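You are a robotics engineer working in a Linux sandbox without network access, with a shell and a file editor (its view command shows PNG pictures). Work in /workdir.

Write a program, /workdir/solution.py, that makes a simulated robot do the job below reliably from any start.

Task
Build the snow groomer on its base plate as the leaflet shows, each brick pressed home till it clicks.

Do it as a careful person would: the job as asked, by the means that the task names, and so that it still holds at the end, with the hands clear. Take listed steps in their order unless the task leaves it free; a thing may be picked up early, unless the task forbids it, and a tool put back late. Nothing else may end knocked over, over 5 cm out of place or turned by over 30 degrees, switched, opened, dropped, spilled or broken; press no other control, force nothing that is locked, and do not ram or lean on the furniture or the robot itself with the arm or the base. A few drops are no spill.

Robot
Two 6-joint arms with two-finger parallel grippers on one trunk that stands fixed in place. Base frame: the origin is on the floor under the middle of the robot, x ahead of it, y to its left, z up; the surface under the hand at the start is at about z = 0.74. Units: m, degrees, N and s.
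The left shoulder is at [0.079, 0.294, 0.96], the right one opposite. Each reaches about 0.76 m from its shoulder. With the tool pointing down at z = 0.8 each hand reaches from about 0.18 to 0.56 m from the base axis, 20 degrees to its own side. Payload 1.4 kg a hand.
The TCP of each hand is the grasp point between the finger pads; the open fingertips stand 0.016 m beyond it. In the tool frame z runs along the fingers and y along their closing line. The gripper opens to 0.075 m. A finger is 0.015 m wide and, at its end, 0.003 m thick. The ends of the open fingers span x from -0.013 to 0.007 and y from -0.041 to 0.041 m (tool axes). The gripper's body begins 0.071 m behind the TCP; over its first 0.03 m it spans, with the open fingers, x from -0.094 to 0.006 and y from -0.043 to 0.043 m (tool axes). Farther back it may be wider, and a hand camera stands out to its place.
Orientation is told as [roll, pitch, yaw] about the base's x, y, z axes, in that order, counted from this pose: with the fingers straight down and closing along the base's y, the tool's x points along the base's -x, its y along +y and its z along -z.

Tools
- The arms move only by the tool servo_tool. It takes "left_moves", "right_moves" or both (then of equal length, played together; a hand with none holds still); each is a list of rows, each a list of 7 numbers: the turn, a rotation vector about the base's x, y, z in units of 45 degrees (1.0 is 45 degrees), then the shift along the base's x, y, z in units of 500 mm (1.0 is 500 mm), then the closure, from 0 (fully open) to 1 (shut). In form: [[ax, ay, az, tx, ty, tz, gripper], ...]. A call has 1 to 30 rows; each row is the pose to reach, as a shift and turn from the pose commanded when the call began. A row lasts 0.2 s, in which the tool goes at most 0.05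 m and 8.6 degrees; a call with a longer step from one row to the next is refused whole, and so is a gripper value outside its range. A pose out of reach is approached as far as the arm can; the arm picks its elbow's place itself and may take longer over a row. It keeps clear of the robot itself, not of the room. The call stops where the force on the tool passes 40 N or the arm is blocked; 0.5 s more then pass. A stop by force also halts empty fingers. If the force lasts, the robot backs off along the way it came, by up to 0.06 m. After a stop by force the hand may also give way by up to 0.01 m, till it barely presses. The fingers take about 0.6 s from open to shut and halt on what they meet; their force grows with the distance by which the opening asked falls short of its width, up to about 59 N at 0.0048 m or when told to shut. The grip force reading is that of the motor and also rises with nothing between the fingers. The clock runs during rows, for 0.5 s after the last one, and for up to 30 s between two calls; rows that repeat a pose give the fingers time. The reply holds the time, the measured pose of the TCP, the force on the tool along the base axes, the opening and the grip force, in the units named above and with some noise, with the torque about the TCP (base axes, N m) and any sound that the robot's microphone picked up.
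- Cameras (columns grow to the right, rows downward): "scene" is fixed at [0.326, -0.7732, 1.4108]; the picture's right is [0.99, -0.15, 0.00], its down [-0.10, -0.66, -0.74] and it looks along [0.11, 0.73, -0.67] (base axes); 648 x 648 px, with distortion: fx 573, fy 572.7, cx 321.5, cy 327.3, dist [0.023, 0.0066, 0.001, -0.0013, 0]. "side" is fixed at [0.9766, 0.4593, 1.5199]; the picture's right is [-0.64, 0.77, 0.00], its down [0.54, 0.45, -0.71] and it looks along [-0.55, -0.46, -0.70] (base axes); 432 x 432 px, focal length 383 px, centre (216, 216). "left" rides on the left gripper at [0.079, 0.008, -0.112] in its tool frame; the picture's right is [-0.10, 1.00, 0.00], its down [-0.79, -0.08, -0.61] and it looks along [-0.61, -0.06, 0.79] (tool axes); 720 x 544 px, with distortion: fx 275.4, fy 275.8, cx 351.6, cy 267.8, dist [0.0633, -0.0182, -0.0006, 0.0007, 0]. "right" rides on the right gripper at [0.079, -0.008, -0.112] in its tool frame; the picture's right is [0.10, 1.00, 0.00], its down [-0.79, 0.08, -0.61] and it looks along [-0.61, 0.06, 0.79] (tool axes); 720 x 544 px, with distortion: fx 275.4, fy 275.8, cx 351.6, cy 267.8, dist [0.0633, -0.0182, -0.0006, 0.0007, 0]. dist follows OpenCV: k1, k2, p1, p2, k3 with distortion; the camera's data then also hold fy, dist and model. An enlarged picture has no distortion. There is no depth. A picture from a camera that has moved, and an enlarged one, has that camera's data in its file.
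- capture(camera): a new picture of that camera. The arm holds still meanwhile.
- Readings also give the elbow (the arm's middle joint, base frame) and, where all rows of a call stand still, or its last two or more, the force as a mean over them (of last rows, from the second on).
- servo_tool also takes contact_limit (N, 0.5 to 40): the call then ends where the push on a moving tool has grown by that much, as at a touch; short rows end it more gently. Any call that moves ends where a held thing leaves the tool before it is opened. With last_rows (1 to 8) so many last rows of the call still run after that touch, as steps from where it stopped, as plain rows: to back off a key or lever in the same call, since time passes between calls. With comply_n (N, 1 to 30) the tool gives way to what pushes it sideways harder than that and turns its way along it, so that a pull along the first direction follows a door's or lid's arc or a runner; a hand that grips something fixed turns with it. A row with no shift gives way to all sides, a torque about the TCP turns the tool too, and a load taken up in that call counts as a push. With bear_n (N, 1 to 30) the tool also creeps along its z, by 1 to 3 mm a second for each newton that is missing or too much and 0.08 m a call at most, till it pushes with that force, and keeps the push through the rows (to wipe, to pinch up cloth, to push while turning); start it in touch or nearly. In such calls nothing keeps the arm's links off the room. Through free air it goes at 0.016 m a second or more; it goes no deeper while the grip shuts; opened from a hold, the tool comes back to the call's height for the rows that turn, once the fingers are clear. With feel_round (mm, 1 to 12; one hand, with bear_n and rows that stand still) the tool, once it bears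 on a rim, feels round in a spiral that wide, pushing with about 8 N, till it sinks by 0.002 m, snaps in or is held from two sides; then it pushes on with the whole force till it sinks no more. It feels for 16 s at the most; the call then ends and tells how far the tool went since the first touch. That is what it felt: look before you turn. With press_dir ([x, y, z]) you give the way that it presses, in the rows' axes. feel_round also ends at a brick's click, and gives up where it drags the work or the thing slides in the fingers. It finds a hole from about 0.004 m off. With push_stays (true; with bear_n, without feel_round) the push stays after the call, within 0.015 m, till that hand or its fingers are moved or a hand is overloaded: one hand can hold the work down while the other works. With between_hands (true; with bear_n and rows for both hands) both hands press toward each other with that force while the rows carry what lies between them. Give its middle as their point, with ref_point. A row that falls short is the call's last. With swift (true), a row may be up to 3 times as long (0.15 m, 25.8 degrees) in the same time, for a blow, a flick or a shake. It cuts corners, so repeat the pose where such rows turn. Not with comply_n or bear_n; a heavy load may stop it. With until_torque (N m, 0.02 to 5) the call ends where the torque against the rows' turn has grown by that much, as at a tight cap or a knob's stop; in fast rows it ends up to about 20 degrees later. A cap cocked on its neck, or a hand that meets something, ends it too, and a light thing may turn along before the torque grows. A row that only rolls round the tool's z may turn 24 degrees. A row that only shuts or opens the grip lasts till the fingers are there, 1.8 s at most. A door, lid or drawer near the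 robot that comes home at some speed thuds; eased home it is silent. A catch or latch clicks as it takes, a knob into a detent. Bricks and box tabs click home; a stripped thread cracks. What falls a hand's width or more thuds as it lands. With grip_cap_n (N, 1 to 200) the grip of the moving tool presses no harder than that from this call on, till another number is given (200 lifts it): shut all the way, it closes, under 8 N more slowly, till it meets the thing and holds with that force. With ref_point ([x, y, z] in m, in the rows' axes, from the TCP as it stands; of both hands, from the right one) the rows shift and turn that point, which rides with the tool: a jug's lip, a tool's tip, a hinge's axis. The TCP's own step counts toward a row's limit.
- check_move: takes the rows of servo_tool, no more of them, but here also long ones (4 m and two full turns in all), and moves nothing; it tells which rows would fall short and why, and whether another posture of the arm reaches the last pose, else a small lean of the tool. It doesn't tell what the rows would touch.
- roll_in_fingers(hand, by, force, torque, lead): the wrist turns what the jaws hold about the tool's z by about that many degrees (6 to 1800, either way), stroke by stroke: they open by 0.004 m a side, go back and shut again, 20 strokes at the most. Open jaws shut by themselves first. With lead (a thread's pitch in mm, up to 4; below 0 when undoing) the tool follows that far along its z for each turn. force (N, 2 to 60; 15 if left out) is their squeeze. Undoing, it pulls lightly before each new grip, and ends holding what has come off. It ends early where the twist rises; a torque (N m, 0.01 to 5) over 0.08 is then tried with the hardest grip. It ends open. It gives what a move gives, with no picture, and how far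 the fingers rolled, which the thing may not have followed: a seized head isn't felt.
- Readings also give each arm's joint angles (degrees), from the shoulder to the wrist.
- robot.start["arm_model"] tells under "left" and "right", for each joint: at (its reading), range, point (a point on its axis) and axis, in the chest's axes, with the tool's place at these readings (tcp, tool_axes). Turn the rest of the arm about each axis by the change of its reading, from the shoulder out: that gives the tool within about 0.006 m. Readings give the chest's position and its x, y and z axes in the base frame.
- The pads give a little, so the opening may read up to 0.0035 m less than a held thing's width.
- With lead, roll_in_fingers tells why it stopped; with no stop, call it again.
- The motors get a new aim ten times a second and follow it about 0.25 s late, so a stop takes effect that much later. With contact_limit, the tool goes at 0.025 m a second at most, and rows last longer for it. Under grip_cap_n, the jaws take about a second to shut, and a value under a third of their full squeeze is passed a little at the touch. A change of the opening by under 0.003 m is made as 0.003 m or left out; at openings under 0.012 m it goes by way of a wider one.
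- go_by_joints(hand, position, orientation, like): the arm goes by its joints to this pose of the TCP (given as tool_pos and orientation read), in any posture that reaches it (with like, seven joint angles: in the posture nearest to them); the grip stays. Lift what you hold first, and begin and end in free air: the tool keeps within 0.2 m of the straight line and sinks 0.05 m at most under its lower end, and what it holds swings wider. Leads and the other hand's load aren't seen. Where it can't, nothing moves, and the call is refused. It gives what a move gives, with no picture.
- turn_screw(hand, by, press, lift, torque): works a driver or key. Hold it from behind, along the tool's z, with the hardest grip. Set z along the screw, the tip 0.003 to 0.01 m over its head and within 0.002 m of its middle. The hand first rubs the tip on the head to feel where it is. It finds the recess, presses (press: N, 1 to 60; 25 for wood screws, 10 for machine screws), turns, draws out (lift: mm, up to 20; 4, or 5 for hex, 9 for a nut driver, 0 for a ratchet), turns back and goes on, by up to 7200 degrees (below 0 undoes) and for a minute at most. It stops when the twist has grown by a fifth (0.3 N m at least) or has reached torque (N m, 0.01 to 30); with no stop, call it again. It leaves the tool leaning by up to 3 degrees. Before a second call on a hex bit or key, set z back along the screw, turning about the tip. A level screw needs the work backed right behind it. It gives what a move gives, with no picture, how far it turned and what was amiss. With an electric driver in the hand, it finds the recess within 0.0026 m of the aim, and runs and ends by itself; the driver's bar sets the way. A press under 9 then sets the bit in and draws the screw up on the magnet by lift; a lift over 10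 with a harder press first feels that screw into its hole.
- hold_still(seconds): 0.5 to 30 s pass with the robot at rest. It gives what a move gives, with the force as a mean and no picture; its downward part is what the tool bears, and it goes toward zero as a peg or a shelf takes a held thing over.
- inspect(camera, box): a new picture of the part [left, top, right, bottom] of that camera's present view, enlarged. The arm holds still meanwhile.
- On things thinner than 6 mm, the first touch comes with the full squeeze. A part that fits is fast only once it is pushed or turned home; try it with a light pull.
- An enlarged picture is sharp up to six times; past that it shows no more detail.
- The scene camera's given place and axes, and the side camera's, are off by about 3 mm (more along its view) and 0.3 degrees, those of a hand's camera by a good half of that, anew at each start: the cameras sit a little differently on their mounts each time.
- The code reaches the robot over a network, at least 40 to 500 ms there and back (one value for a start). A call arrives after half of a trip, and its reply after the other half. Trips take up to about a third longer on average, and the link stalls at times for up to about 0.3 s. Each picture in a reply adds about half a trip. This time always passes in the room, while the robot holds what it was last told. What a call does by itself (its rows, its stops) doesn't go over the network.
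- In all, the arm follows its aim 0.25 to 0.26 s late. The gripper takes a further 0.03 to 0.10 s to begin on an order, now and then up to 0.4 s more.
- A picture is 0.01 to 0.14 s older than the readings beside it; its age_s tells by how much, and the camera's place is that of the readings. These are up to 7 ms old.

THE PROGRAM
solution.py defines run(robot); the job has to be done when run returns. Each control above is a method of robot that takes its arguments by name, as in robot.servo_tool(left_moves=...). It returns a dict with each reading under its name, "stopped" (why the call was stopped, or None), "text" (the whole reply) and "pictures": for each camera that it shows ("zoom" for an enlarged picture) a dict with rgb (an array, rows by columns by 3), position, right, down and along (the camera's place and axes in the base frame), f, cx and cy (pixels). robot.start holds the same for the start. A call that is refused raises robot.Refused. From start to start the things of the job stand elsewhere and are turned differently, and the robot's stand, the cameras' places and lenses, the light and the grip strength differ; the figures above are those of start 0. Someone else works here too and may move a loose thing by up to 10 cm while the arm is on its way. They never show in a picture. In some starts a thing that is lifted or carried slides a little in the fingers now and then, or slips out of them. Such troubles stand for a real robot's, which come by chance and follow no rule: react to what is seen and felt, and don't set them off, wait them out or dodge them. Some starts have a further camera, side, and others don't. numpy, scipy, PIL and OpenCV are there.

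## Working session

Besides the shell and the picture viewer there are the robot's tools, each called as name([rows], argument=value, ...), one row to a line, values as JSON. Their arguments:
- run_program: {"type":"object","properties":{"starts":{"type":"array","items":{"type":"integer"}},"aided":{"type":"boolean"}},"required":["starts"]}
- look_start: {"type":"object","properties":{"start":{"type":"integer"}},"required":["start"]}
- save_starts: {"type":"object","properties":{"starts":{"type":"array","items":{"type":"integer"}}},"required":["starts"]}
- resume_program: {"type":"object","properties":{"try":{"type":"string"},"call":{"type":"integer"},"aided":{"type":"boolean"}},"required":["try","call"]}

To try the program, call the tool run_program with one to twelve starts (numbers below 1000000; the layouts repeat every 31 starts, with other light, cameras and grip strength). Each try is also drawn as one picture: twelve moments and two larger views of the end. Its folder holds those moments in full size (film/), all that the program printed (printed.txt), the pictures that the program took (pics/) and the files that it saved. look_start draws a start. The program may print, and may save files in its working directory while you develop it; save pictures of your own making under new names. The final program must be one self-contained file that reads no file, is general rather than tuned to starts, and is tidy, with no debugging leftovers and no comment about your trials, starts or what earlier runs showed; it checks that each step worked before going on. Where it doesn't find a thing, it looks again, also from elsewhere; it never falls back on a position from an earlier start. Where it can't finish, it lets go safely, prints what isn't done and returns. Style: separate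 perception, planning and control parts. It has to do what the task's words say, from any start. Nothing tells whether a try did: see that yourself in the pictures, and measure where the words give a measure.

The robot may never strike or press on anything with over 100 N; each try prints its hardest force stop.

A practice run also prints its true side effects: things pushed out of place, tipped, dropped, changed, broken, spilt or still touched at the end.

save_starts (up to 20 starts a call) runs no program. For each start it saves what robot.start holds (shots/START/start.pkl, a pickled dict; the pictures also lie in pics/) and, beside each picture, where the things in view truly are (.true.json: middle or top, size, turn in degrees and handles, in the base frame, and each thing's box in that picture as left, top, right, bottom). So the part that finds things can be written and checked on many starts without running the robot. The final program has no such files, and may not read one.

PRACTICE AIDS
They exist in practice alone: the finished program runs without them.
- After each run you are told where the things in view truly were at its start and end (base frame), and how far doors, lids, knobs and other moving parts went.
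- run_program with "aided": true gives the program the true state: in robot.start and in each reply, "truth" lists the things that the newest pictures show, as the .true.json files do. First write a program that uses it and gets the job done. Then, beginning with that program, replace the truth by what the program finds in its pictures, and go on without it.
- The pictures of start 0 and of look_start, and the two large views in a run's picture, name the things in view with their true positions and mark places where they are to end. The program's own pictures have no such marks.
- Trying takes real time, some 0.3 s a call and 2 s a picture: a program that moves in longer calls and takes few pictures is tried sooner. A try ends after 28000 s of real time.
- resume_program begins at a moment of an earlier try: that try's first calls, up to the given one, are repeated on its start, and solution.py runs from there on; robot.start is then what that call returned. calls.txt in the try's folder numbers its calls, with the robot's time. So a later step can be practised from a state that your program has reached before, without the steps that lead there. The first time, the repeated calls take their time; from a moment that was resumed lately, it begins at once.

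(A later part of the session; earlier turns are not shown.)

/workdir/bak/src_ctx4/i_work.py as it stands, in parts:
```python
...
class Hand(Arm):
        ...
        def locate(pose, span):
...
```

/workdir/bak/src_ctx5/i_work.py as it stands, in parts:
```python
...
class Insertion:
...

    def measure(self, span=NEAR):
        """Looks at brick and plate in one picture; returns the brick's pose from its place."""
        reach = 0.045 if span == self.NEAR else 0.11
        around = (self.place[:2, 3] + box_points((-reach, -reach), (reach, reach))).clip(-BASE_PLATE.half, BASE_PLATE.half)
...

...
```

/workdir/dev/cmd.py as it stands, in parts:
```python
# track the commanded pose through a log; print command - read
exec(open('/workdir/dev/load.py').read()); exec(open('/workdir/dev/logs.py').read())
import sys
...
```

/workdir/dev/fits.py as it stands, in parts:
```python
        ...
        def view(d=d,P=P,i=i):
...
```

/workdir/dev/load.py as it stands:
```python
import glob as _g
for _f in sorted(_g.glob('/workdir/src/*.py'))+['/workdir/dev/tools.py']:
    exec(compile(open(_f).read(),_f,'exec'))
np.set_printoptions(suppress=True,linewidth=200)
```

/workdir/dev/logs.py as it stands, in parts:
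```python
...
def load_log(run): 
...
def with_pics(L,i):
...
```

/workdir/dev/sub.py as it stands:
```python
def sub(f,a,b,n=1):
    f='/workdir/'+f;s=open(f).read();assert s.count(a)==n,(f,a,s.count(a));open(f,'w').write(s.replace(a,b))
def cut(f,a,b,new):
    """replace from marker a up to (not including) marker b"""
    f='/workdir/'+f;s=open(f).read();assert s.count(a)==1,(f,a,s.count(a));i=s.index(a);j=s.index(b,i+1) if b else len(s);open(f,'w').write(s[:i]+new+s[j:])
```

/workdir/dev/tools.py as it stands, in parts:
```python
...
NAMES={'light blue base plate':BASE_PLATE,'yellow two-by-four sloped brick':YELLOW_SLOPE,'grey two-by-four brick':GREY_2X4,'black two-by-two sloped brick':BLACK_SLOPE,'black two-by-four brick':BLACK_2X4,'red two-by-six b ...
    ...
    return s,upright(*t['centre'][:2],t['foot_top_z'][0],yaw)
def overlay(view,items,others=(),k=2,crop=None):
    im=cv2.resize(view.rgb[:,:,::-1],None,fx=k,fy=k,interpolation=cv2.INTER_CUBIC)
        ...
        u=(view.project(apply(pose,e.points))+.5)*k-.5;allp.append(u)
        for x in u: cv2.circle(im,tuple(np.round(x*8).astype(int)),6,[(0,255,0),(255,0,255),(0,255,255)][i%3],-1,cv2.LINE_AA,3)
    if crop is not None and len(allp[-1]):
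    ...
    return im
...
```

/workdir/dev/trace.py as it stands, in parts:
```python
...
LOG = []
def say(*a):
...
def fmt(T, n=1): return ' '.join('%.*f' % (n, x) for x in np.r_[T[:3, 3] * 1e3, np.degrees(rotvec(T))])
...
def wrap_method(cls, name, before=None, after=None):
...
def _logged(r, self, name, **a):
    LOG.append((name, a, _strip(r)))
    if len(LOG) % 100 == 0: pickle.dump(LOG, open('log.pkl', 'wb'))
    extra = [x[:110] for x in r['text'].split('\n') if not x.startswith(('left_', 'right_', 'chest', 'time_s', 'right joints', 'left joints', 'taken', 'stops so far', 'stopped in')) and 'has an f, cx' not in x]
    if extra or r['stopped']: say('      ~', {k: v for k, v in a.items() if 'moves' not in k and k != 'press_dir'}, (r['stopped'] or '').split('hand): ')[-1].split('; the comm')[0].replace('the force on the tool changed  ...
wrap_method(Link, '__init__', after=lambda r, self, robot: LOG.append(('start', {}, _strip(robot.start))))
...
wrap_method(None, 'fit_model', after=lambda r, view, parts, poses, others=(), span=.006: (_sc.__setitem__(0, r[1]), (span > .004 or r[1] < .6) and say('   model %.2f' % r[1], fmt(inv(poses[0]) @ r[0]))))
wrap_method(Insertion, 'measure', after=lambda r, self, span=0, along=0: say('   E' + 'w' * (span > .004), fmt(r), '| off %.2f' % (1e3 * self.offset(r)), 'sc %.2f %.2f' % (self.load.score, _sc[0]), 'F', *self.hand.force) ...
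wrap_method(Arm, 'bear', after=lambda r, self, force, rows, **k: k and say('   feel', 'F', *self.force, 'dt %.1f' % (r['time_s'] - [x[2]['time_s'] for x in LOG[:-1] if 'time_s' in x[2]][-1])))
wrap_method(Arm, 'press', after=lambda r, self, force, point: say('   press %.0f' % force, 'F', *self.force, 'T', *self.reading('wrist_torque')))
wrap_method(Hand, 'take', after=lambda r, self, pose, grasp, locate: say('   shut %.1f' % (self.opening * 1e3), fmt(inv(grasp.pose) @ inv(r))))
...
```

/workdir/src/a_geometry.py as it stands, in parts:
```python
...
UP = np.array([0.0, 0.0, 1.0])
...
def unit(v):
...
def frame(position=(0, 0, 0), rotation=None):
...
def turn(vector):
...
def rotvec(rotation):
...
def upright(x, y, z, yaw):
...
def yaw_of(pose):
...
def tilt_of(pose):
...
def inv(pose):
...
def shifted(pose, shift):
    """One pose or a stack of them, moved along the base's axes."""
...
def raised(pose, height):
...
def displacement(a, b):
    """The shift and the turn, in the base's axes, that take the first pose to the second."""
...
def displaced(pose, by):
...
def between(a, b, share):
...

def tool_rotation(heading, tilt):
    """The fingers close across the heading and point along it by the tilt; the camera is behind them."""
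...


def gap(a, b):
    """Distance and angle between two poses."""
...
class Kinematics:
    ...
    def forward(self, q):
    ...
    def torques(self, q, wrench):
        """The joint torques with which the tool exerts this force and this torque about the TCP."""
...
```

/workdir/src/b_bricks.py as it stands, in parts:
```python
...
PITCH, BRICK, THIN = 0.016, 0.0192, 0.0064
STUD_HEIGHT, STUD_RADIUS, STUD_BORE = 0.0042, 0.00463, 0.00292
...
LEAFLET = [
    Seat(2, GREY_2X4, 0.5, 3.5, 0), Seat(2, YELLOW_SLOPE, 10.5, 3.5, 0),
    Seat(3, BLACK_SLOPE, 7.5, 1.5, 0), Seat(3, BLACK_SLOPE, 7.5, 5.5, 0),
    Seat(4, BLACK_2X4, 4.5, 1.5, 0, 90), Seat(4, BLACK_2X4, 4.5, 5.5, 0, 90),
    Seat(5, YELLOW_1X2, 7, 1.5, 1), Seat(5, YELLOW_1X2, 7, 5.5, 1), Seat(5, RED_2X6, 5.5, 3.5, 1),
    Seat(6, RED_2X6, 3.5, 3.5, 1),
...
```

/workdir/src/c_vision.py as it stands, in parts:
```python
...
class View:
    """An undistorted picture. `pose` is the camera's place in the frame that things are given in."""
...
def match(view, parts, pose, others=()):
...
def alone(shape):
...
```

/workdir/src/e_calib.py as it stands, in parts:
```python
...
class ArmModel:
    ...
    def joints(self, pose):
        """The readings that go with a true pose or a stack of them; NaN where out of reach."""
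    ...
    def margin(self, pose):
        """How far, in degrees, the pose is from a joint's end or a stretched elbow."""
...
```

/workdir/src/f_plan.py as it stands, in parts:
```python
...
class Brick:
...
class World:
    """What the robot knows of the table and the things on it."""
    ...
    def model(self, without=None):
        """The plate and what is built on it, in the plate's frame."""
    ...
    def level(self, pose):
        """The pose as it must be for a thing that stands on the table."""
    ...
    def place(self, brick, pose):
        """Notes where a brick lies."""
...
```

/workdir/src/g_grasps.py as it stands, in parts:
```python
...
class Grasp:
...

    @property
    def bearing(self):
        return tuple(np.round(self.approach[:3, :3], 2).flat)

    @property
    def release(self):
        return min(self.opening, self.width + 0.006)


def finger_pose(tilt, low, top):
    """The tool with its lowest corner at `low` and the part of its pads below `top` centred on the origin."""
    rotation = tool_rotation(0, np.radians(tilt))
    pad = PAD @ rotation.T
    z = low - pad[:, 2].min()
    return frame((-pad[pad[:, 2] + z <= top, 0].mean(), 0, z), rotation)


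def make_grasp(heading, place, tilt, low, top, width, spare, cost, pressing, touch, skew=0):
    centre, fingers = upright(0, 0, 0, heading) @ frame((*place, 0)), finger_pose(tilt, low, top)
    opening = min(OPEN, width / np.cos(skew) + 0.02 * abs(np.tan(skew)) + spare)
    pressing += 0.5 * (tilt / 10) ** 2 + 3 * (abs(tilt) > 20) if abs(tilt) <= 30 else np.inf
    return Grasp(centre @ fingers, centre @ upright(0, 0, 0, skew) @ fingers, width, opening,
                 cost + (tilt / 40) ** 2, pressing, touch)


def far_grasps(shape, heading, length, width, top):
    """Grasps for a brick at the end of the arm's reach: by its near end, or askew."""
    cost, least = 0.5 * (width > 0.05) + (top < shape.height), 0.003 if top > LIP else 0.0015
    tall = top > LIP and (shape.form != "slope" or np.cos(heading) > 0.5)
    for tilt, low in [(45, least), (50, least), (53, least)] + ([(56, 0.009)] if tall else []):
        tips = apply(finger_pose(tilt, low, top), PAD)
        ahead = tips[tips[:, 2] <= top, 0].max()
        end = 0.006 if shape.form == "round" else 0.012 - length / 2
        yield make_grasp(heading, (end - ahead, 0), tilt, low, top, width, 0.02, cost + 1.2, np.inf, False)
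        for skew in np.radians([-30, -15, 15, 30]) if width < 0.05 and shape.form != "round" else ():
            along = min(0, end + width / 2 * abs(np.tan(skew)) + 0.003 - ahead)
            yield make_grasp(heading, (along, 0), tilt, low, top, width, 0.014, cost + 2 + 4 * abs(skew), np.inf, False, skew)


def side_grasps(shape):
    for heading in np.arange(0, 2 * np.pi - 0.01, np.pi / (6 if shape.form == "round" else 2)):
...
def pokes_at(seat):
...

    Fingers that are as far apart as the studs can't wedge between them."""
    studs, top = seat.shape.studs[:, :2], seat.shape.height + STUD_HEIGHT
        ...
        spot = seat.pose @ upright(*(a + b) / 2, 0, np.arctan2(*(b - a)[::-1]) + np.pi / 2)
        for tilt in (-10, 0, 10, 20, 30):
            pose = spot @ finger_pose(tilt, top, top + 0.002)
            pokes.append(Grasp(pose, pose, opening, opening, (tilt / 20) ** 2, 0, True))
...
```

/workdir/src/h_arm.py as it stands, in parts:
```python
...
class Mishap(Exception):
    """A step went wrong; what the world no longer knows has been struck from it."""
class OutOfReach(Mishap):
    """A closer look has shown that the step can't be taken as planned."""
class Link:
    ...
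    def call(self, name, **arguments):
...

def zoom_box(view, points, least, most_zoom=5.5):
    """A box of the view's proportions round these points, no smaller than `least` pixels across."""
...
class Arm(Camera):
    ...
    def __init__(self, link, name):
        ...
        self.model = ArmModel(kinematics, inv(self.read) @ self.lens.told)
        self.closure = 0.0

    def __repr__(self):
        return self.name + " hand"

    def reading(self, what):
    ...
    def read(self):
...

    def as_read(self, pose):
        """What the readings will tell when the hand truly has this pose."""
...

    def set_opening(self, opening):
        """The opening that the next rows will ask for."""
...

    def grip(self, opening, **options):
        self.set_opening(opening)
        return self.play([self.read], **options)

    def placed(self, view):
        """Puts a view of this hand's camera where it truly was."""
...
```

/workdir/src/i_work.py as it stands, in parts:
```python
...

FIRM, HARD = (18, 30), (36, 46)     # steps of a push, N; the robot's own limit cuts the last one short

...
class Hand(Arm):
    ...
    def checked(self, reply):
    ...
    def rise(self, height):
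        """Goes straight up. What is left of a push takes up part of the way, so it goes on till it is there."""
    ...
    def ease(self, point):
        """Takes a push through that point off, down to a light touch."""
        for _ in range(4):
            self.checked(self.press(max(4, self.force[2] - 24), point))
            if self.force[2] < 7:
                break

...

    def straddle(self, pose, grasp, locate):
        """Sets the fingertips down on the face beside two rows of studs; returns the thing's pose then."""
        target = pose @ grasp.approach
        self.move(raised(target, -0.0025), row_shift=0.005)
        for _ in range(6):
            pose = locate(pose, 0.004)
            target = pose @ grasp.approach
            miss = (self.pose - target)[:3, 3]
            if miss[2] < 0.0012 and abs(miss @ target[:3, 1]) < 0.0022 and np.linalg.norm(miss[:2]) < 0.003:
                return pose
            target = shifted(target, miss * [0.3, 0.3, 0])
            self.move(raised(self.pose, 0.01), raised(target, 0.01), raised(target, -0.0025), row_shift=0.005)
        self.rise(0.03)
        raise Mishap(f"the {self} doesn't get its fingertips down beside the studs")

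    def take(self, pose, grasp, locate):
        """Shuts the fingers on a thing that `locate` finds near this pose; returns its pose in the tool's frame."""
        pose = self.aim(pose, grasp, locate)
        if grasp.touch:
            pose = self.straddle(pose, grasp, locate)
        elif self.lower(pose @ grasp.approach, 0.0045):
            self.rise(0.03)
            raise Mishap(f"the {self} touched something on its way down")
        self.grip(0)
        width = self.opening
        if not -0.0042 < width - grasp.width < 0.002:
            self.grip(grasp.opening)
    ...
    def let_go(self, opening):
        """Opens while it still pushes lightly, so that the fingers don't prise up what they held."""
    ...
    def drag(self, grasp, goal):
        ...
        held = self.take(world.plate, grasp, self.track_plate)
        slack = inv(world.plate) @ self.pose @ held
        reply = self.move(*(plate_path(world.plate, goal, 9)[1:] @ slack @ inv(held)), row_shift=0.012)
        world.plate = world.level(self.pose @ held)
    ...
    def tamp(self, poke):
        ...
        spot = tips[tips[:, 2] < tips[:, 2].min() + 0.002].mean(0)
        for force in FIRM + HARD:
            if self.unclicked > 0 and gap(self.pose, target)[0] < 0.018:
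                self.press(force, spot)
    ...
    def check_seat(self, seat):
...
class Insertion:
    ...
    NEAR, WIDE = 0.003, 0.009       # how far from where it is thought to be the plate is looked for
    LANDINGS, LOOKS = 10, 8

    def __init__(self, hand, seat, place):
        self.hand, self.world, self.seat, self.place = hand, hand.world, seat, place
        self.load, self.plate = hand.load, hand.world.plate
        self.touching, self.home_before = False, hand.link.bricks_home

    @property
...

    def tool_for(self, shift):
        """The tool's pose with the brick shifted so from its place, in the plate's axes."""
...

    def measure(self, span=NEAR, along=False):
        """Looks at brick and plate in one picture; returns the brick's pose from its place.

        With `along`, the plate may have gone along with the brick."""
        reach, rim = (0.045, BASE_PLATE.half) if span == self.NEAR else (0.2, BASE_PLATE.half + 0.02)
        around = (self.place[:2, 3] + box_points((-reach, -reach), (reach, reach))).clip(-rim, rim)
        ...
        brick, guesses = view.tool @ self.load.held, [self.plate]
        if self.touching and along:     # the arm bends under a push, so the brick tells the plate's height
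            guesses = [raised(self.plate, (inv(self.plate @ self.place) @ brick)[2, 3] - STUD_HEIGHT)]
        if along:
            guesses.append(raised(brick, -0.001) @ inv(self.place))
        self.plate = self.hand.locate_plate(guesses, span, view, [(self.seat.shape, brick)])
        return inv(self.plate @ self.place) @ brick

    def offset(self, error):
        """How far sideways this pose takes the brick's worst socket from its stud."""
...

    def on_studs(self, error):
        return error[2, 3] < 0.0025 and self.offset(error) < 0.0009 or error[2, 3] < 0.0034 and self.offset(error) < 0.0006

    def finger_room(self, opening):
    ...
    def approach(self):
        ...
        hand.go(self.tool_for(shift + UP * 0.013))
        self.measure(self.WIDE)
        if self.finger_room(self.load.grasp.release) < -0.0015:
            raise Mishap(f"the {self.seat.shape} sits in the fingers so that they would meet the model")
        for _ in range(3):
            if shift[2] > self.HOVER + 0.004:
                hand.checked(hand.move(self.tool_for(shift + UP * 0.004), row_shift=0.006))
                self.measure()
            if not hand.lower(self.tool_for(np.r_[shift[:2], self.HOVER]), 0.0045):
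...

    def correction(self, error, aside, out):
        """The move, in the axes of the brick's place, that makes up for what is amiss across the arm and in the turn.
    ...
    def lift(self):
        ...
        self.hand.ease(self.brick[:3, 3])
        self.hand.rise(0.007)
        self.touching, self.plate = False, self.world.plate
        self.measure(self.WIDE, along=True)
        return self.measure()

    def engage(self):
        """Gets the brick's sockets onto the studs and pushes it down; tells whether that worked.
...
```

```bash
cd /workdir; cat > /tmp/e1.py <<'E'
exec(open('/workdir/dev/sub.py').read())
sub('src/a_geometry.py','''def tool_rotation(heading, tilt):''','''def slid(rest, pose):
    """The pose as far as sliding and turning on the level of `rest` account for it."""
    moved = inv(rest) @ pose
    return rest @ upright(*moved[:2, 3], 0, yaw_of(moved))


def tool_rotation(heading, tilt):''')
sub('src/h_arm.py','''        self.closure = 0.0

''','''        self.closure = 0.0
        self.command = self.read    # what the readings would tell if nothing held the hand up

''')
cut('src/h_arm.py','    def as_read(self, pose):','    def set_opening','''    @property
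    def aimed(self):
        """The true pose that the hand would have if nothing held it up."""
        return self.model.correction(self.q) @ self.command

    def as_read(self, pose):
        """What the readings will tell when the hand truly has this pose."""
        q = self.model.joints(pose)
        return inv(self.model.correction(self.q if np.isnan(q).any() else q)) @ pose

    def exerting(self, force, torque):
        """The command with which the soft motors push down with that force and turn with that torque about the TCP."""
        kinematics, q = self.model.kinematics, self.q
        give = kinematics.torques(q, np.r_[-force * UP, torque]) / self.STIFFNESS
        return displaced(self.read, displacement(kinematics.forward(q), kinematics.forward(q + give)))

    def pushing(self, force, point):
        """The command with which the hand pushes straight down through a point."""
        return self.exerting(force, np.cross(point - self.pose[:3, 3], -force * UP))

    def play(self, commands, **options):
        """Sends a list of commands as the rows of one call. Where the robot changes the last, the load tells it."""
        steps = [displacement(self.command, command) for command in commands]
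        rows = [[*np.degrees(step[3:]) / 45, *step[:3] / 0.5, self.closure] for step in steps]
        reply = self.link.call("servo_tool", **{self.name + "_moves": np.array(rows).tolist()}, **options)
        self.command = commands[-1]
        if cut_short(reply) or "bear_n" in options:
            self.command = self.exerting(max(self.force[2], 0), -np.array(self.reading("wrist_torque")))
        return reply

    def rows_through(self, commands, row_shift, least=1):
        rows, start = [], self.command
        for goal in commands:
            distance, angle = gap(start, goal)
            count = int(np.ceil(max(distance / row_shift, angle / self.ROW_TURN, least)))
            rows += [between(start, goal, k / count) for k in range(1, count + 1)]
            start = goal
        return rows

    def steer(self, *goals, row_shift=ROW_SHIFT, **options):
        """Takes the command through the poses in straight lines; ends early where a call is cut short."""
        rows = self.rows_through([self.as_read(goal) for goal in goals], row_shift)
        for first in range(0, len(rows), 30):
            reply = self.play(rows[first:first + 30], **options)
            if cut_short(reply):
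                break
        return reply

    def move(self, *goals, **options):
        """Steers from free air, where the command counts as being where the hand is."""
        self.command = self.read
        return self.steer(*goals, **options)

    def lean(self, command):
        """Changes the push on what the hand rests on, and waits for the force to be read."""
        return self.play(self.rows_through([command], self.ROW_SHIFT, 4) + [command] * 2)

    def press(self, force, point):
        """Makes up what is missing of that force, straight down through a point."""
        more = displacement(self.pushing(max(self.force[2], 0), point), self.pushing(force, point))
        return self.lean(displaced(self.command, more))

    def bear(self, force, rows):
        """Creeps down, for so many rows, till it pushes with that force."""
        return self.play([self.command] * rows, bear_n=force, press_dir=(-UP).tolist())

''')
sub('src/h_arm.py','''    def grip(self, opening, **options):
        self.set_opening(opening)
        return self.play([self.read], **options)''','''    def grip(self, opening):
        self.set_opening(opening)
        return self.play([self.command])''')
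sub('src/h_arm.py','''def zoom_box(''','''def cut_short(reply):
    return bool(reply["stopped"]) or "out of reach" in reply["text"]


def zoom_box(''')

f='src/i_work.py'
sub(f,'''        for _ in range(4):
            self.checked(self.press(max(4, self.force[2] - 24), point))
            if self.force[2] < 7:
                break''','''        for _ in range(3):
            self.checked(self.lean(self.pushing(3, point)))
            if self.force[2] < 7:
                break''')
cut(f,'    def straddle(','    def take(','''    def straddle(self, pose, grasp, locate):
        """Sets the fingertips down on the face beside two rows of studs; returns the thing's pose then.

        They push only once the studs are between them, since a push on its rim would tip a brick over."""
        rest, over = pose, STUD_HEIGHT + 0.003
        self.move(raised(pose @ grasp.approach, over), row_shift=0.005)
        for _ in range(14):
            pose = locate(slid(rest, pose), 0.004)
            target = slid(rest, pose) @ grasp.approach
            miss, height = (self.pose - target)[:3, 3], (self.pose - pose @ grasp.approach)[2, 3]
            down = (target - self.aimed)[2, 3]
            if height < 0.0026 and abs(miss @ target[:3, 1]) < 0.0025 and np.linalg.norm(miss[:2]) < 0.0035:
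                if grasp.width > PITCH:
                    self.grip(grasp.width + 0.001)
                self.steer(raised(self.aimed, down - 0.0025), row_shift=0.002)
                return slid(rest, pose)
            if height < STUD_HEIGHT + 0.0006:
                self.steer(raised(self.aimed, down + over + 0.001), row_shift=0.004)
            elif abs(miss @ target[:3, 1]) > 0.0011 or np.linalg.norm(miss[:2]) > 0.0022:
                self.move(shifted(raised(target, over), miss * [0.1, 0.1, 0]), row_shift=0.004)
            else:
                self.move(raised(self.pose, 0.0008 - miss[2]), row_shift=0.003)
        self.rise(0.03)
        raise Mishap(f"the {self} doesn't get its fingertips down beside the studs")

''')
sub(f,'''FIRM, HARD = (18, 30), (36, 46)     # steps of a push, N; the robot's own limit cuts the last one short''',
'''FIRM, HARD, HARDEST = (18, 30), (36,), (46,)    # steps of a push, N; the robot's own limit cuts the last one short''')
sub(f,'''        for force in FIRM + HARD:
            if self.unclicked > 0 and gap(self.pose, target)[0] < 0.018:''','''        for force in FIRM + HARD + HARDEST:
            if self.unclicked > 0 and gap(self.pose, target)[0] < 0.006 + 0.0003 * self.force[2]:''')
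sub(f,'''    LANDINGS, LOOKS = 10, 8
''','''    STROKE = 0.0022
    LANDINGS, RUBS, LOOKS = 3, 8, 8
''')
sub(f,'''        self.load, self.plate = hand.load, hand.world.plate
''','''        self.load, self.plate = hand.load, hand.world.plate
        self.rest = self.plate @ place      # the place as it showed while nothing touched the model
''')
sub(f,'''    def tool_for(self, shift):''','''    @property
    def target(self):
        """The place as it is with the plate flat on the mat, though the brick may be rocking or lifting that."""
        return slid(self.rest, self.plate @ self.place)

    def tool_for(self, shift):''')
sub(f,'''        return inv(self.plate @ self.place) @ brick

    def offset(''','''        if not self.touching:
            self.rest = self.plate @ self.place
        return inv(self.plate @ self.place) @ brick

    def measure_in_touch(self):
        try:
            return self.measure(along=True)
        except Mishap:
            return self.measure(self.WIDE, along=True)

    def offset(''')
sub(f,'''    def on_studs(self, error):
        return error[2, 3] < 0.0025 and self.offset(error) < 0.0009 or error[2, 3] < 0.0034 and self.offset(error) < 0.0006
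''','''    def seems_caught(self, error):
        """Whether the studs' rims seem to have found the sockets, which lets the brick sink a little."""
        return error[2, 3] < 0.0038 and self.offset(error) < 0.001 or error[2, 3] < 0.0044 and self.offset(error) < 0.00045

    def on_studs(self, error):
        return error[2, 3] < 0.0025 and self.offset(error) < 0.001 or error[2, 3] < 0.0034 and self.offset(error) < 0.0006
''')
cut(f,'    def correction(self, error, aside, out):','','''    def axes(self):
        """The ways out from the arm's base and across the arm, in the axes of the brick's place."""
        out = unit(np.r_[self.brick[:2, 3] - self.hand.model.base, 0] @ self.target[:3, :3] * [1, 1, 0])
        return out, np.cross(UP, out)

    def amiss(self):
        """How far the brick is off across the arm, and the turn that it needs if that is worth stirring the wrist."""
        error = inv(self.target) @ self.brick
        turned = rotvec(error)
        tilted, swung = tilt_of(error) > np.radians(1.0), self.offset(upright(0, 0, 0, turned[2])) > 0.0003
        return error[:3, 3] @ self.axes()[1], -turned * [0.85 * tilted, 0.85 * tilted, swung]

    def guide(self, ways, by, row_shift):
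        """Turns the brick by so much and steers it through ways, each (out of its place, further across, height).

        The hand hunts in and out round its command, and a touch holds it up, so it is the command that is placed."""
        hand, target, (out, across) = self.hand, self.target, self.axes()
        aimed = inv(target) @ hand.aimed @ self.load.held
        goals = [target @ frame(out * far + across * (aimed[:3, 3] @ across + aside) + UP * height, turn(by) @ aimed[:3, :3])
                 @ inv(self.load.held) for far, aside, height in ways]
        if hand.model.margin(goals[-1]) < 0:
            raise OutOfReach(f"the {hand} doesn't reach the place of the {self.seat.shape}")
        hand.checked(hand.steer(*goals, row_shift=row_shift))

    def line_up(self):
        """Lines the brick up just over its studs. A small step wouldn't get through the play of the joints."""
        hand = self.hand
        for look in range(1, self.LOOKS + 1):
            self.measure()
            hand.command = between(hand.command, hand.read, 1 / look)
            miss, by = self.amiss()
            if look > 1 and abs(miss) < 0.0006 and not by.any():
                return
            step = -np.sign(miss) * max(0.85 * abs(miss), 0.0006) * (abs(miss) > 0.0004)
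            if look < self.LOOKS:
                self.guide([(0, step, self.HOVER)], by, 0.004)

    def rub(self, depth, beyond):
        """Rubs the brick in and out on the studs' tops while it goes across to its place, and `beyond` if it is off."""
        miss, by = self.amiss()
        sweep = -np.sign(miss) * (abs(miss) + beyond) * (abs(miss) + beyond > 0.0007)
        strokes = (1, -1, 1, -1) if sweep else (1, -1)
        height = STUD_HEIGHT - depth
        ways = [(self.STROKE * stroke, sweep * (k + 1) / len(strokes), height) for k, stroke in enumerate(strokes)]
        self.touching = True
        self.guide([(0, 0, height), *ways, (0.0004, sweep, height)], by, 0.0012)

    def push(self, forces):
        for force in forces:
            if not self.clicked:
                self.hand.checked(self.hand.press(force, self.brick[:3, 3]))

    def press_in(self):
        """Presses the brick down where it is; tells whether it went onto its studs."""
        self.push(FIRM)
        if self.clicked or self.on_studs(self.measure_in_touch()):
            self.push(HARD)
            return True
        self.hand.ease(self.brick[:3, 3])
        self.measure_in_touch()
        return False

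    def seek(self):
        """Rubs till the brick catches, and presses it in; tells whether that worked.

        Only under a very light touch does the brick slide on the studs instead of dragging the plate along."""
        depth = 0.0018
        for count in range(self.RUBS):
            self.rub(depth, 0.0004 + 0.0002 * min(count, 4))
            error = self.measure_in_touch()
            if error[2, 3] > STUD_HEIGHT + 0.0003:
                depth = min(depth + 0.0009, 0.0045)
            elif self.hand.force[2] > 2.5 or count % 2:
                depth -= 0.0007
            if (self.seems_caught(error) or count % 4 == 3 and self.offset(error) < 0.001) and self.press_in():
                return True
        return False

    def comes_off(self):
        """Lifts the brick a little; tells whether it came off the model. If not, it has lifted that and goes back."""
        hand, resting = self.hand, self.hand.aimed
        hand.rise(0.007)
        self.measure(self.WIDE, along=True)
        error = self.measure_in_touch()
        self.touching = error[2, 3] < 0.0038 and self.offset(error) < 0.002
        if self.touching:
            hand.checked(hand.steer(resting, row_shift=0.003))
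        return not self.touching

    def engage(self):
        """Gets the brick's sockets onto the studs and pushes it down; tells whether that worked."""
        for _ in range(self.LANDINGS):
            self.line_up()
            if self.seek():
                return True
            if not self.comes_off():
                self.push(FIRM + HARD)
                return True
        return False

    def run(self):
        hand, grasp = self.hand, self.load.grasp
        self.approach()
        try:
            engaged, sure = self.engage(), True
        except Mishap:
            if not (hand.load and self.touching):
                raise
            engaged, sure = True, False     # it may hold on the studs, and lifting it would lift the plate
            self.push(FIRM)
        if not engaged:
            hand.rise(0.04)
            raise Mishap(f"the {self.seat.shape} doesn't go onto its studs")
        hand.ease(self.brick[:3, 3])
        self.world.plate = self.world.level(self.brick @ inv(self.place))
        hand.let_go(grasp.opening if self.finger_room(grasp.opening) > 0 else grasp.release)
        self.world.built.append(self.seat)
        if sure or self.clicked:
            hand.locate_plate([self.world.plate], 0.009)
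        else:
            hand.check_seat(self.seat)
''')
sub('src/g_grasps.py','''        for tilt in (-10, 0, 10, 20, 30):
            pose = spot''','''        for tilt in (-10, 0, 10, 20, 30) if pairs else (-10, 0, 10):
            pose = spot''')
sub('src/g_grasps.py','''    Fingers that are as far apart as the studs can't wedge between them."""''','''    Fingers that are as far apart as the studs can't wedge between them, nor upright ones in a lone stud's bore."""''')
E
python /tmp/e1.py; cat /tmp/c1.txt /tmp/c2.txt
```

```text
(no output)
```

```bash
cd /workdir; cat > /tmp/e2.py <<'E'
exec(open('/workdir/dev/sub.py').read())
f='src/i_work.py'
sub(f,'''    def measure(self, span=NEAR, along=False):
        """Looks at brick and plate in one picture; returns the brick's pose from its place.

        With `along`, the plate may have gone along with the brick."""
''','''    def measure(self, span=NEAR):
        """Looks at brick and plate in one picture; returns the brick's pose from its place."""
''')
sub(f,'''        if self.touching and along:     # the arm bends under a push, so the brick tells the plate's height
            guesses = [raised(self.plate, (inv(self.plate @ self.place) @ brick)[2, 3] - STUD_HEIGHT)]
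        if along:
            guesses.append(raised(brick, -0.001) @ inv(self.place))
''','''        if self.touching:       # the arm bends under a push, and the plate may have gone along with the brick
            bent = (inv(self.plate @ self.place) @ brick)[2, 3] - STUD_HEIGHT
            guesses += [raised(self.plate, bent)] * bool(abs(bent) > 0.0015) + [raised(brick, -0.002) @ inv(self.place)]
''')
sub(f,'''            return self.measure(along=True)
        except Mishap:
            return self.measure(self.WIDE, along=True)''','''            return self.measure()
        except Mishap:
            return self.measure(self.WIDE)''')
sub(f,'''        self.measure(self.WIDE, along=True)
        error = self.measure_in_touch()''','''        self.measure(self.WIDE)
        error = self.measure()''')
sub(f,'''        if hand.model.margin(goals[-1]) < 0:
            raise OutOfReach(f"the {hand} doesn't reach the place of the {self.seat.shape}")
''','')
sub(f,'''            self.measure()
            hand.command = between''','''            self.measure()
            if hand.model.margin(self.tool_for(0)) < 0:
                raise OutOfReach(f"the {hand} doesn't reach the place of the {self.seat.shape}")
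            hand.command = between''')
sub(f,'''        hand, resting = self.hand, self.hand.aimed
        hand.rise(0.007)
''','''        self.hand.rise(0.007)
''')
sub(f,'''        if self.touching:
            hand.checked(hand.steer(resting, row_shift=0.003))
        return not self.touching
''','''        return not self.touching

    def press_back(self, forces):
        """Presses down a brick that may be holding the model up."""
        self.guide([(0, 0, 0.002)], np.zeros(3), 0.003)
        self.push(forces)
''')
sub(f,'''If not, it has lifted that and goes back."""''','''If not, it has lifted that too."""''')
sub(f,'''                self.push(FIRM + HARD)
                return True
        return False''','''                self.press_back(FIRM + HARD)
                return True
        return False''')
sub(f,'''would lift the plate
            self.push(FIRM)''','''would lift the plate
            self.press_back(FIRM)''')
sub(f,'0.006 + 0.0003 * self.force[2]','0.008 + 0.0003 * self.force[2]')
sub(f,'if height < 0.0026 and','if height < 0.0031 and')
sub(f,'''        slack = inv(world.plate) @ self.pose @ held
        reply = self.move(*(''','''        slack = raised(inv(world.plate) @ self.pose @ held, -0.001)
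        reply = self.steer(*(''')
f='dev/trace.py'
sub(f,'''after=lambda r, self, span=0, along=0: say('   E' + 'w' * (span > .004), fmt(r),''','''after=lambda r, self, span=0: say('   E' + 'w' * (span > .004) + 't' * bool(self.touching), fmt(r),''')
sub(f,'''wrap_method(Arm, 'bear', after=lambda r, self, force, rows, **k: k and say('   feel', 'F', *self.force, 'dt %.1f' % (r['time_s'] - [x[2]['time_s'] for x in LOG[:-1] if 'time_s' in x[2]][-1])))
''','''wrap_method(Insertion, 'rub', before=lambda self, depth, beyond: say('   rub d%.1f miss %.1f' % (depth * 1e3, self.amiss()[0] * 1e3), 'out', *self.axes()[0][:2].round(2), 'by', *np.degrees(self.amiss()[1]).round(1), 'plate', fmt(self.target)[:13]))
wrap_method(Hand, 'ease', after=lambda r, self, point: say('   ease', 'F', *self.force, 'T', *self.reading('wrist_torque')))
wrap_method(Hand, 'straddle', after=lambda r, self, pose, grasp, locate: say('   straddled', *((self.pose - r @ grasp.approach)[:3, 3] * 1e3).round(1), 'F', *self.force))
CASES = []
def _keep(kind, view, **k):
    w = _J[0].world
    CASES.append(dict(kind=kind, i=len(LOG) - 1, pose=view.pose, tool=view.tool, blockers=view.blockers, plate=w.plate, table=w.table, built=[LEAFLET.index(s) for s in w.built], loose=[(b.shape.name, b.pose) for b in w.loose], **k))
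_J = []
wrap_method(Job, '__init__', after=lambda r, self, robot: _J.append(self))
''')
sub(f,'''        pickle.dump(LOG, open('log.pkl', 'wb'))
''','''        pickle.dump(LOG, open('log.pkl', 'wb'))
        pickle.dump(CASES, open('cases.pkl', 'wb'))
''') if 0 else None
s=open('/workdir/dev/trace.py').read().rstrip('\n')+"\n        pickle.dump(CASES, open('cases.pkl', 'wb'))\n";open('/workdir/dev/trace.py','w').write(s)
E
python /tmp/e2.py; sleep 570; cat /tmp/c1.txt /tmp/c2.txt
```

```text
something is in the way of the yellow 1x2 brick
not done: 1 of the bricks on the plate didn't click
027_start130 37
the yellow 2x4 slope isn't where it was
025_start109 ended 260 
025_start109 14
025_start104 ended 160 
025_start104 8
not done: 2 of the bricks on the plate didn't click
027_start128 36
```

```bash
cd /workdir; cat > dev/cases.py <<'E'
# offline cases: exec after load.py
exec(open('/workdir/dev/logs.py').read())
SH={s.name:s for s in NAMES.values()}
_L={}
def cases(kind,pats=('*',)):
    out=[]
    for p in pats:
        for f in sorted(glob.glob('/workdir/data/cases_%s.pkl'%p)): out+=[c for c in pickle.load(open(f,'rb')) if c['kind']==kind]
        for f in sorted(glob.glob('/workdir/runs/%s/cases.pkl'%p)): out+=[dict(c,run=f.split('/')[-2]) for c in pickle.load(open(f,'rb')) if c['kind']==kind]
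    return out
def view_of(c):
    if c['run'] not in _L: _L[c['run']]=load_log('/workdir/runs/'+c['run'])
    load_log.run='/workdir/runs/'+c['run'];L=_L[c['run']];i=c['i']
    v=View(list(with_pics(L,i)['pictures'].values())[0]);v.pose,v.tool,v.blockers=c['pose'],c['tool'],c['blockers']
    if 'mask' in c: v.hand_mask=np.unpackbits(c['mask'])[:v.valid.size].reshape(v.valid.shape)>0
    return v
def world_of(c):
    w=World();w.plate,w.table=c['plate'],c['table'];w.built=[LEAFLET[i] for i in c['built']];w.loose=[Brick(SH[n],p) for n,p in c['loose']];return w
def sheet(ims,n=3,size=(480,363)):
    ims=[cv2.resize(i,size,interpolation=cv2.INTER_AREA) for i in ims]
    while len(ims)%n: ims.append(0*ims[0])
    cv2.imwrite('/tmp/m.png',np.vstack([np.hstack(ims[i:i+n]) for i in range(0,len(ims),n)]))
E
cat > /tmp/h2.py <<'E'
exec(open('/workdir/dev/load.py').read());exec(open('/workdir/dev/cases.py').read())
ims=[]
for c in cases('held'):
    if c['score']<.6 and c['sure']==1:
        v=view_of(c);s=SH[c['shape']]
        print(c['run'],c['i'],s,'%.2f'%c['score'],fmt(c['fit']@inv(c['held'])))
        im=overlay(v,[(alone(s),v.tool@c['fit']),(alone(s),v.tool@c['held'])][:1]);cv2.putText(im,c['run'][-3:]+' %d'%c['i'],(10,60),0,2,(0,255,255),3);ims.append(im)
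sheet(ims,3,(640,484))
E
OMP_NUM_THREADS=1 python /tmp/h2.py
```

```text
025_start104 140 black 2x2 slope 0.41 [-10.47, 1.19, -1.21, 2.57, 9.44, 1.67]
025_start109 242 black 2x2 slope 0.34 [-6.35, 3.05, -8.77, -1.04, 7.88, -0.45]
025_start109 244 black 2x2 slope 0.47 [-5.46, 2.87, -6.76, 0.01, 8.35, -0.33]
027_start130 409 yellow 1x2 brick 0.48 [-4.84, 1.15, 7.38, 0.91, 7.53, 0.87]
027_start130 816 grey round brick 0.56 [0.77, 0.68, 4.73, -1.24, -9.57, 0.44]
```

View /tmp/m.png

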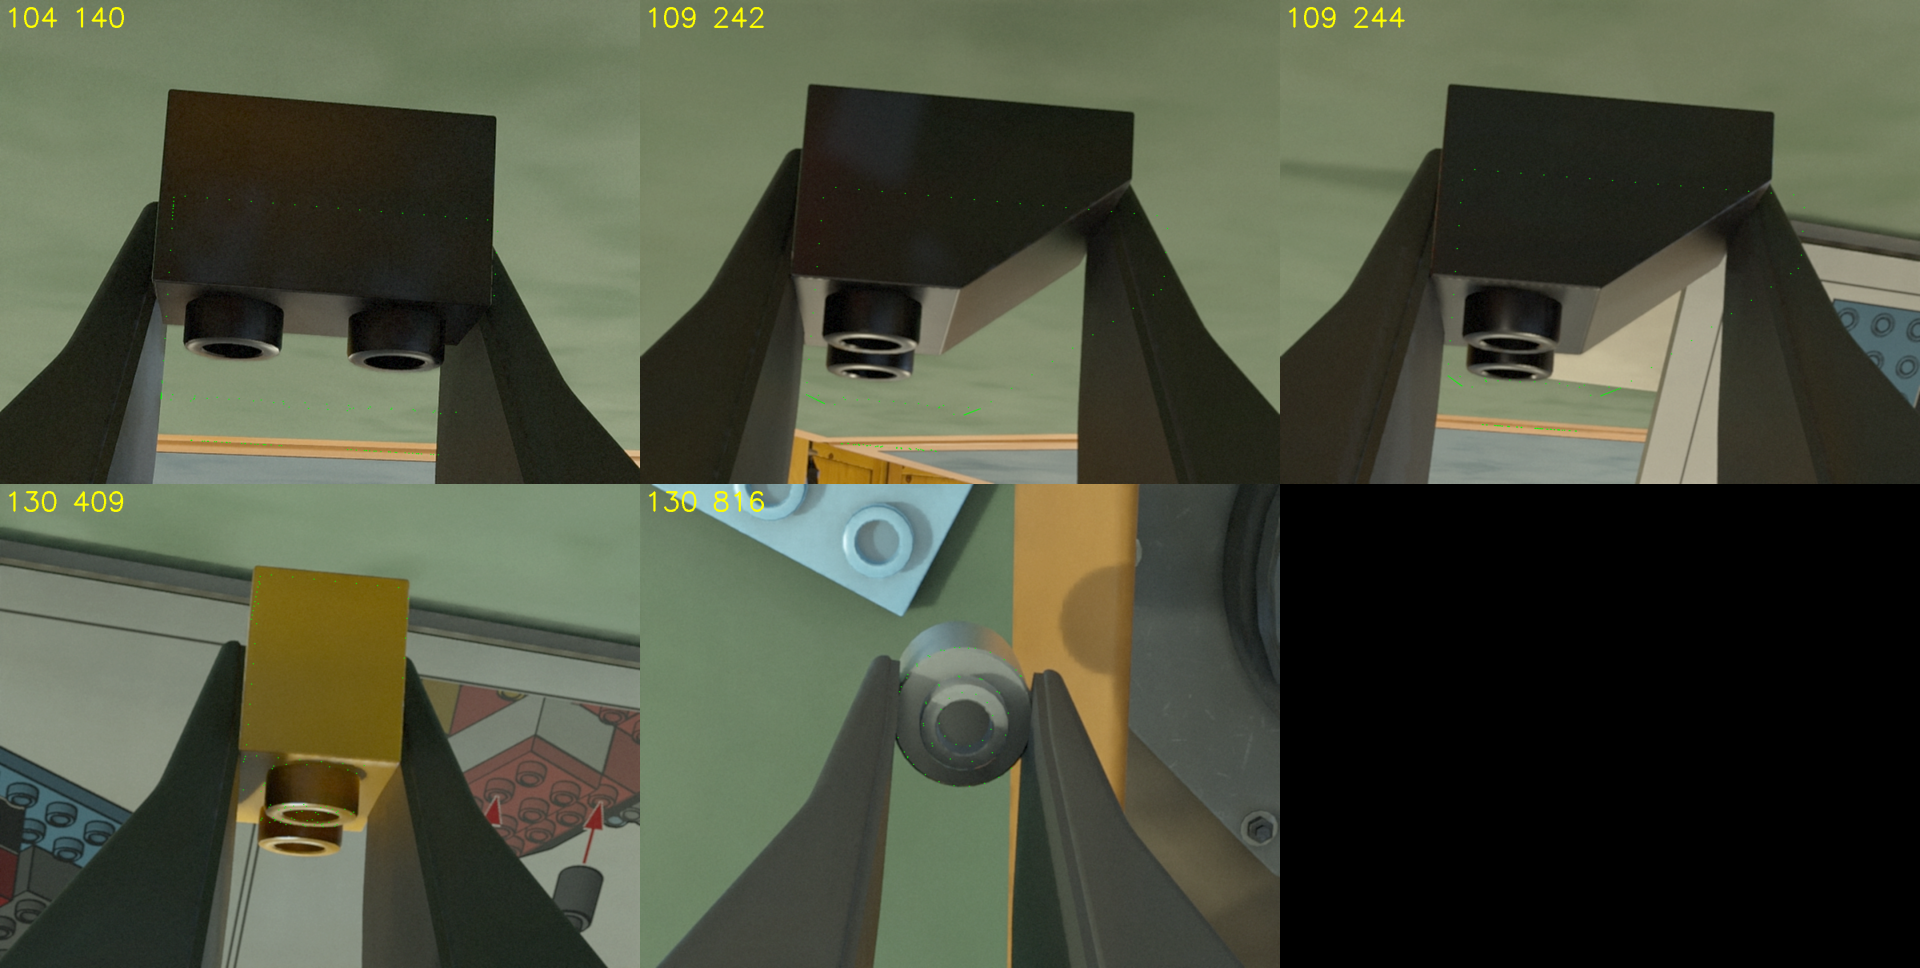

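```bash
cd /workdir; cat /tmp/c1.txt /tmp/c2.txt | grep -v "^the\|^not\|^some"; sed -i 's/cv2.circle(im,tuple(np.round(x\*8).astype(int)),6,/cv2.circle(im,tuple(np.round(x*8).astype(int)),dot,/; s/def overlay(view,items,others=(),k=2,crop=None):/def overlay(view,items,others=(),k=2,crop=None,dot=6):/' dev/tools.py; cat > /tmp/h2.py <<'E'
exec(open('/workdir/dev/load.py').read());exec(open('/workdir/dev/cases.py').read())
ims=[]
for c in cases('held'):
    if c['score']<.63 and c['sure']==1:
        v=view_of(c);s=SH[c['shape']]
        print(c['run'],c['i'],s,'%.2f'%c['score'],fmt(c['fit']@inv(c['held'])),'nominal %.2f'%match(v,alone(s),v.tool@c['held']), fmt(c['grasp']@c['held']))
        im=overlay(v,[(alone(s),v.tool@c['held'])],dot=24);cv2.putText(im,c['run'][-3:]+' %d'%c['i'],(10,60),0,2,(0,255,255),3);ims.append(im)
sheet(ims,3,(520,393))
E
OMP_NUM_THREADS=1 python /tmp/h2.py
```

```text
027_start130 37
025_start109 ended 260 
025_start109 14
025_start104 ended 160 
025_start104 8
027_start128 36
025_start104 140 black 2x2 slope 0.41 [-10.47, 1.19, -1.21, 2.57, 9.44, 1.67] nominal 0.11 [-1.91, 0.0, -1.25, -0.24, 0.38, 0.27]
025_start109 242 black 2x2 slope 0.34 [-6.35, 3.05, -8.77, -1.04, 7.88, -0.45] nominal 0.13 [0.0, 1.14, 0.13, 0.34, -0.07, 0.1]
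025_start109 244 black 2x2 slope 0.47 [-5.46, 2.87, -6.76, 0.01, 8.35, -0.33] nominal 0.11 [0.0, 1.14, 0.13, 0.34, -0.07, 0.1]
027_start130 234 black 2x2 slope 0.63 [-0.83, 0.39, 0.37, 0.04, -0.31, 0.46] nominal 0.32 [-0.0, -1.02, -0.66, -0.2, 0.23, 0.18]
027_start130 249 black 2x2 slope 0.62 [1.44, 0.56, -1.92, 0.3, 1.62, 0.04] nominal 0.21 [-0.99, 0.0, 0.01, 0.12, 0.26, -0.1]
027_start130 409 yellow 1x2 brick 0.48 [-4.84, 1.15, 7.38, 0.91, 7.53, 0.87] nominal 0.18 [0.0, 1.23, 1.53, 0.42, 0.46, -0.01]
027_start130 816 grey round brick 0.56 [0.77, 0.68, 4.73, -1.24, -9.57, 0.44] nominal 0.10 [-0.44, -0.76, -2.07, 0.25, 0.05, -0.9]
```

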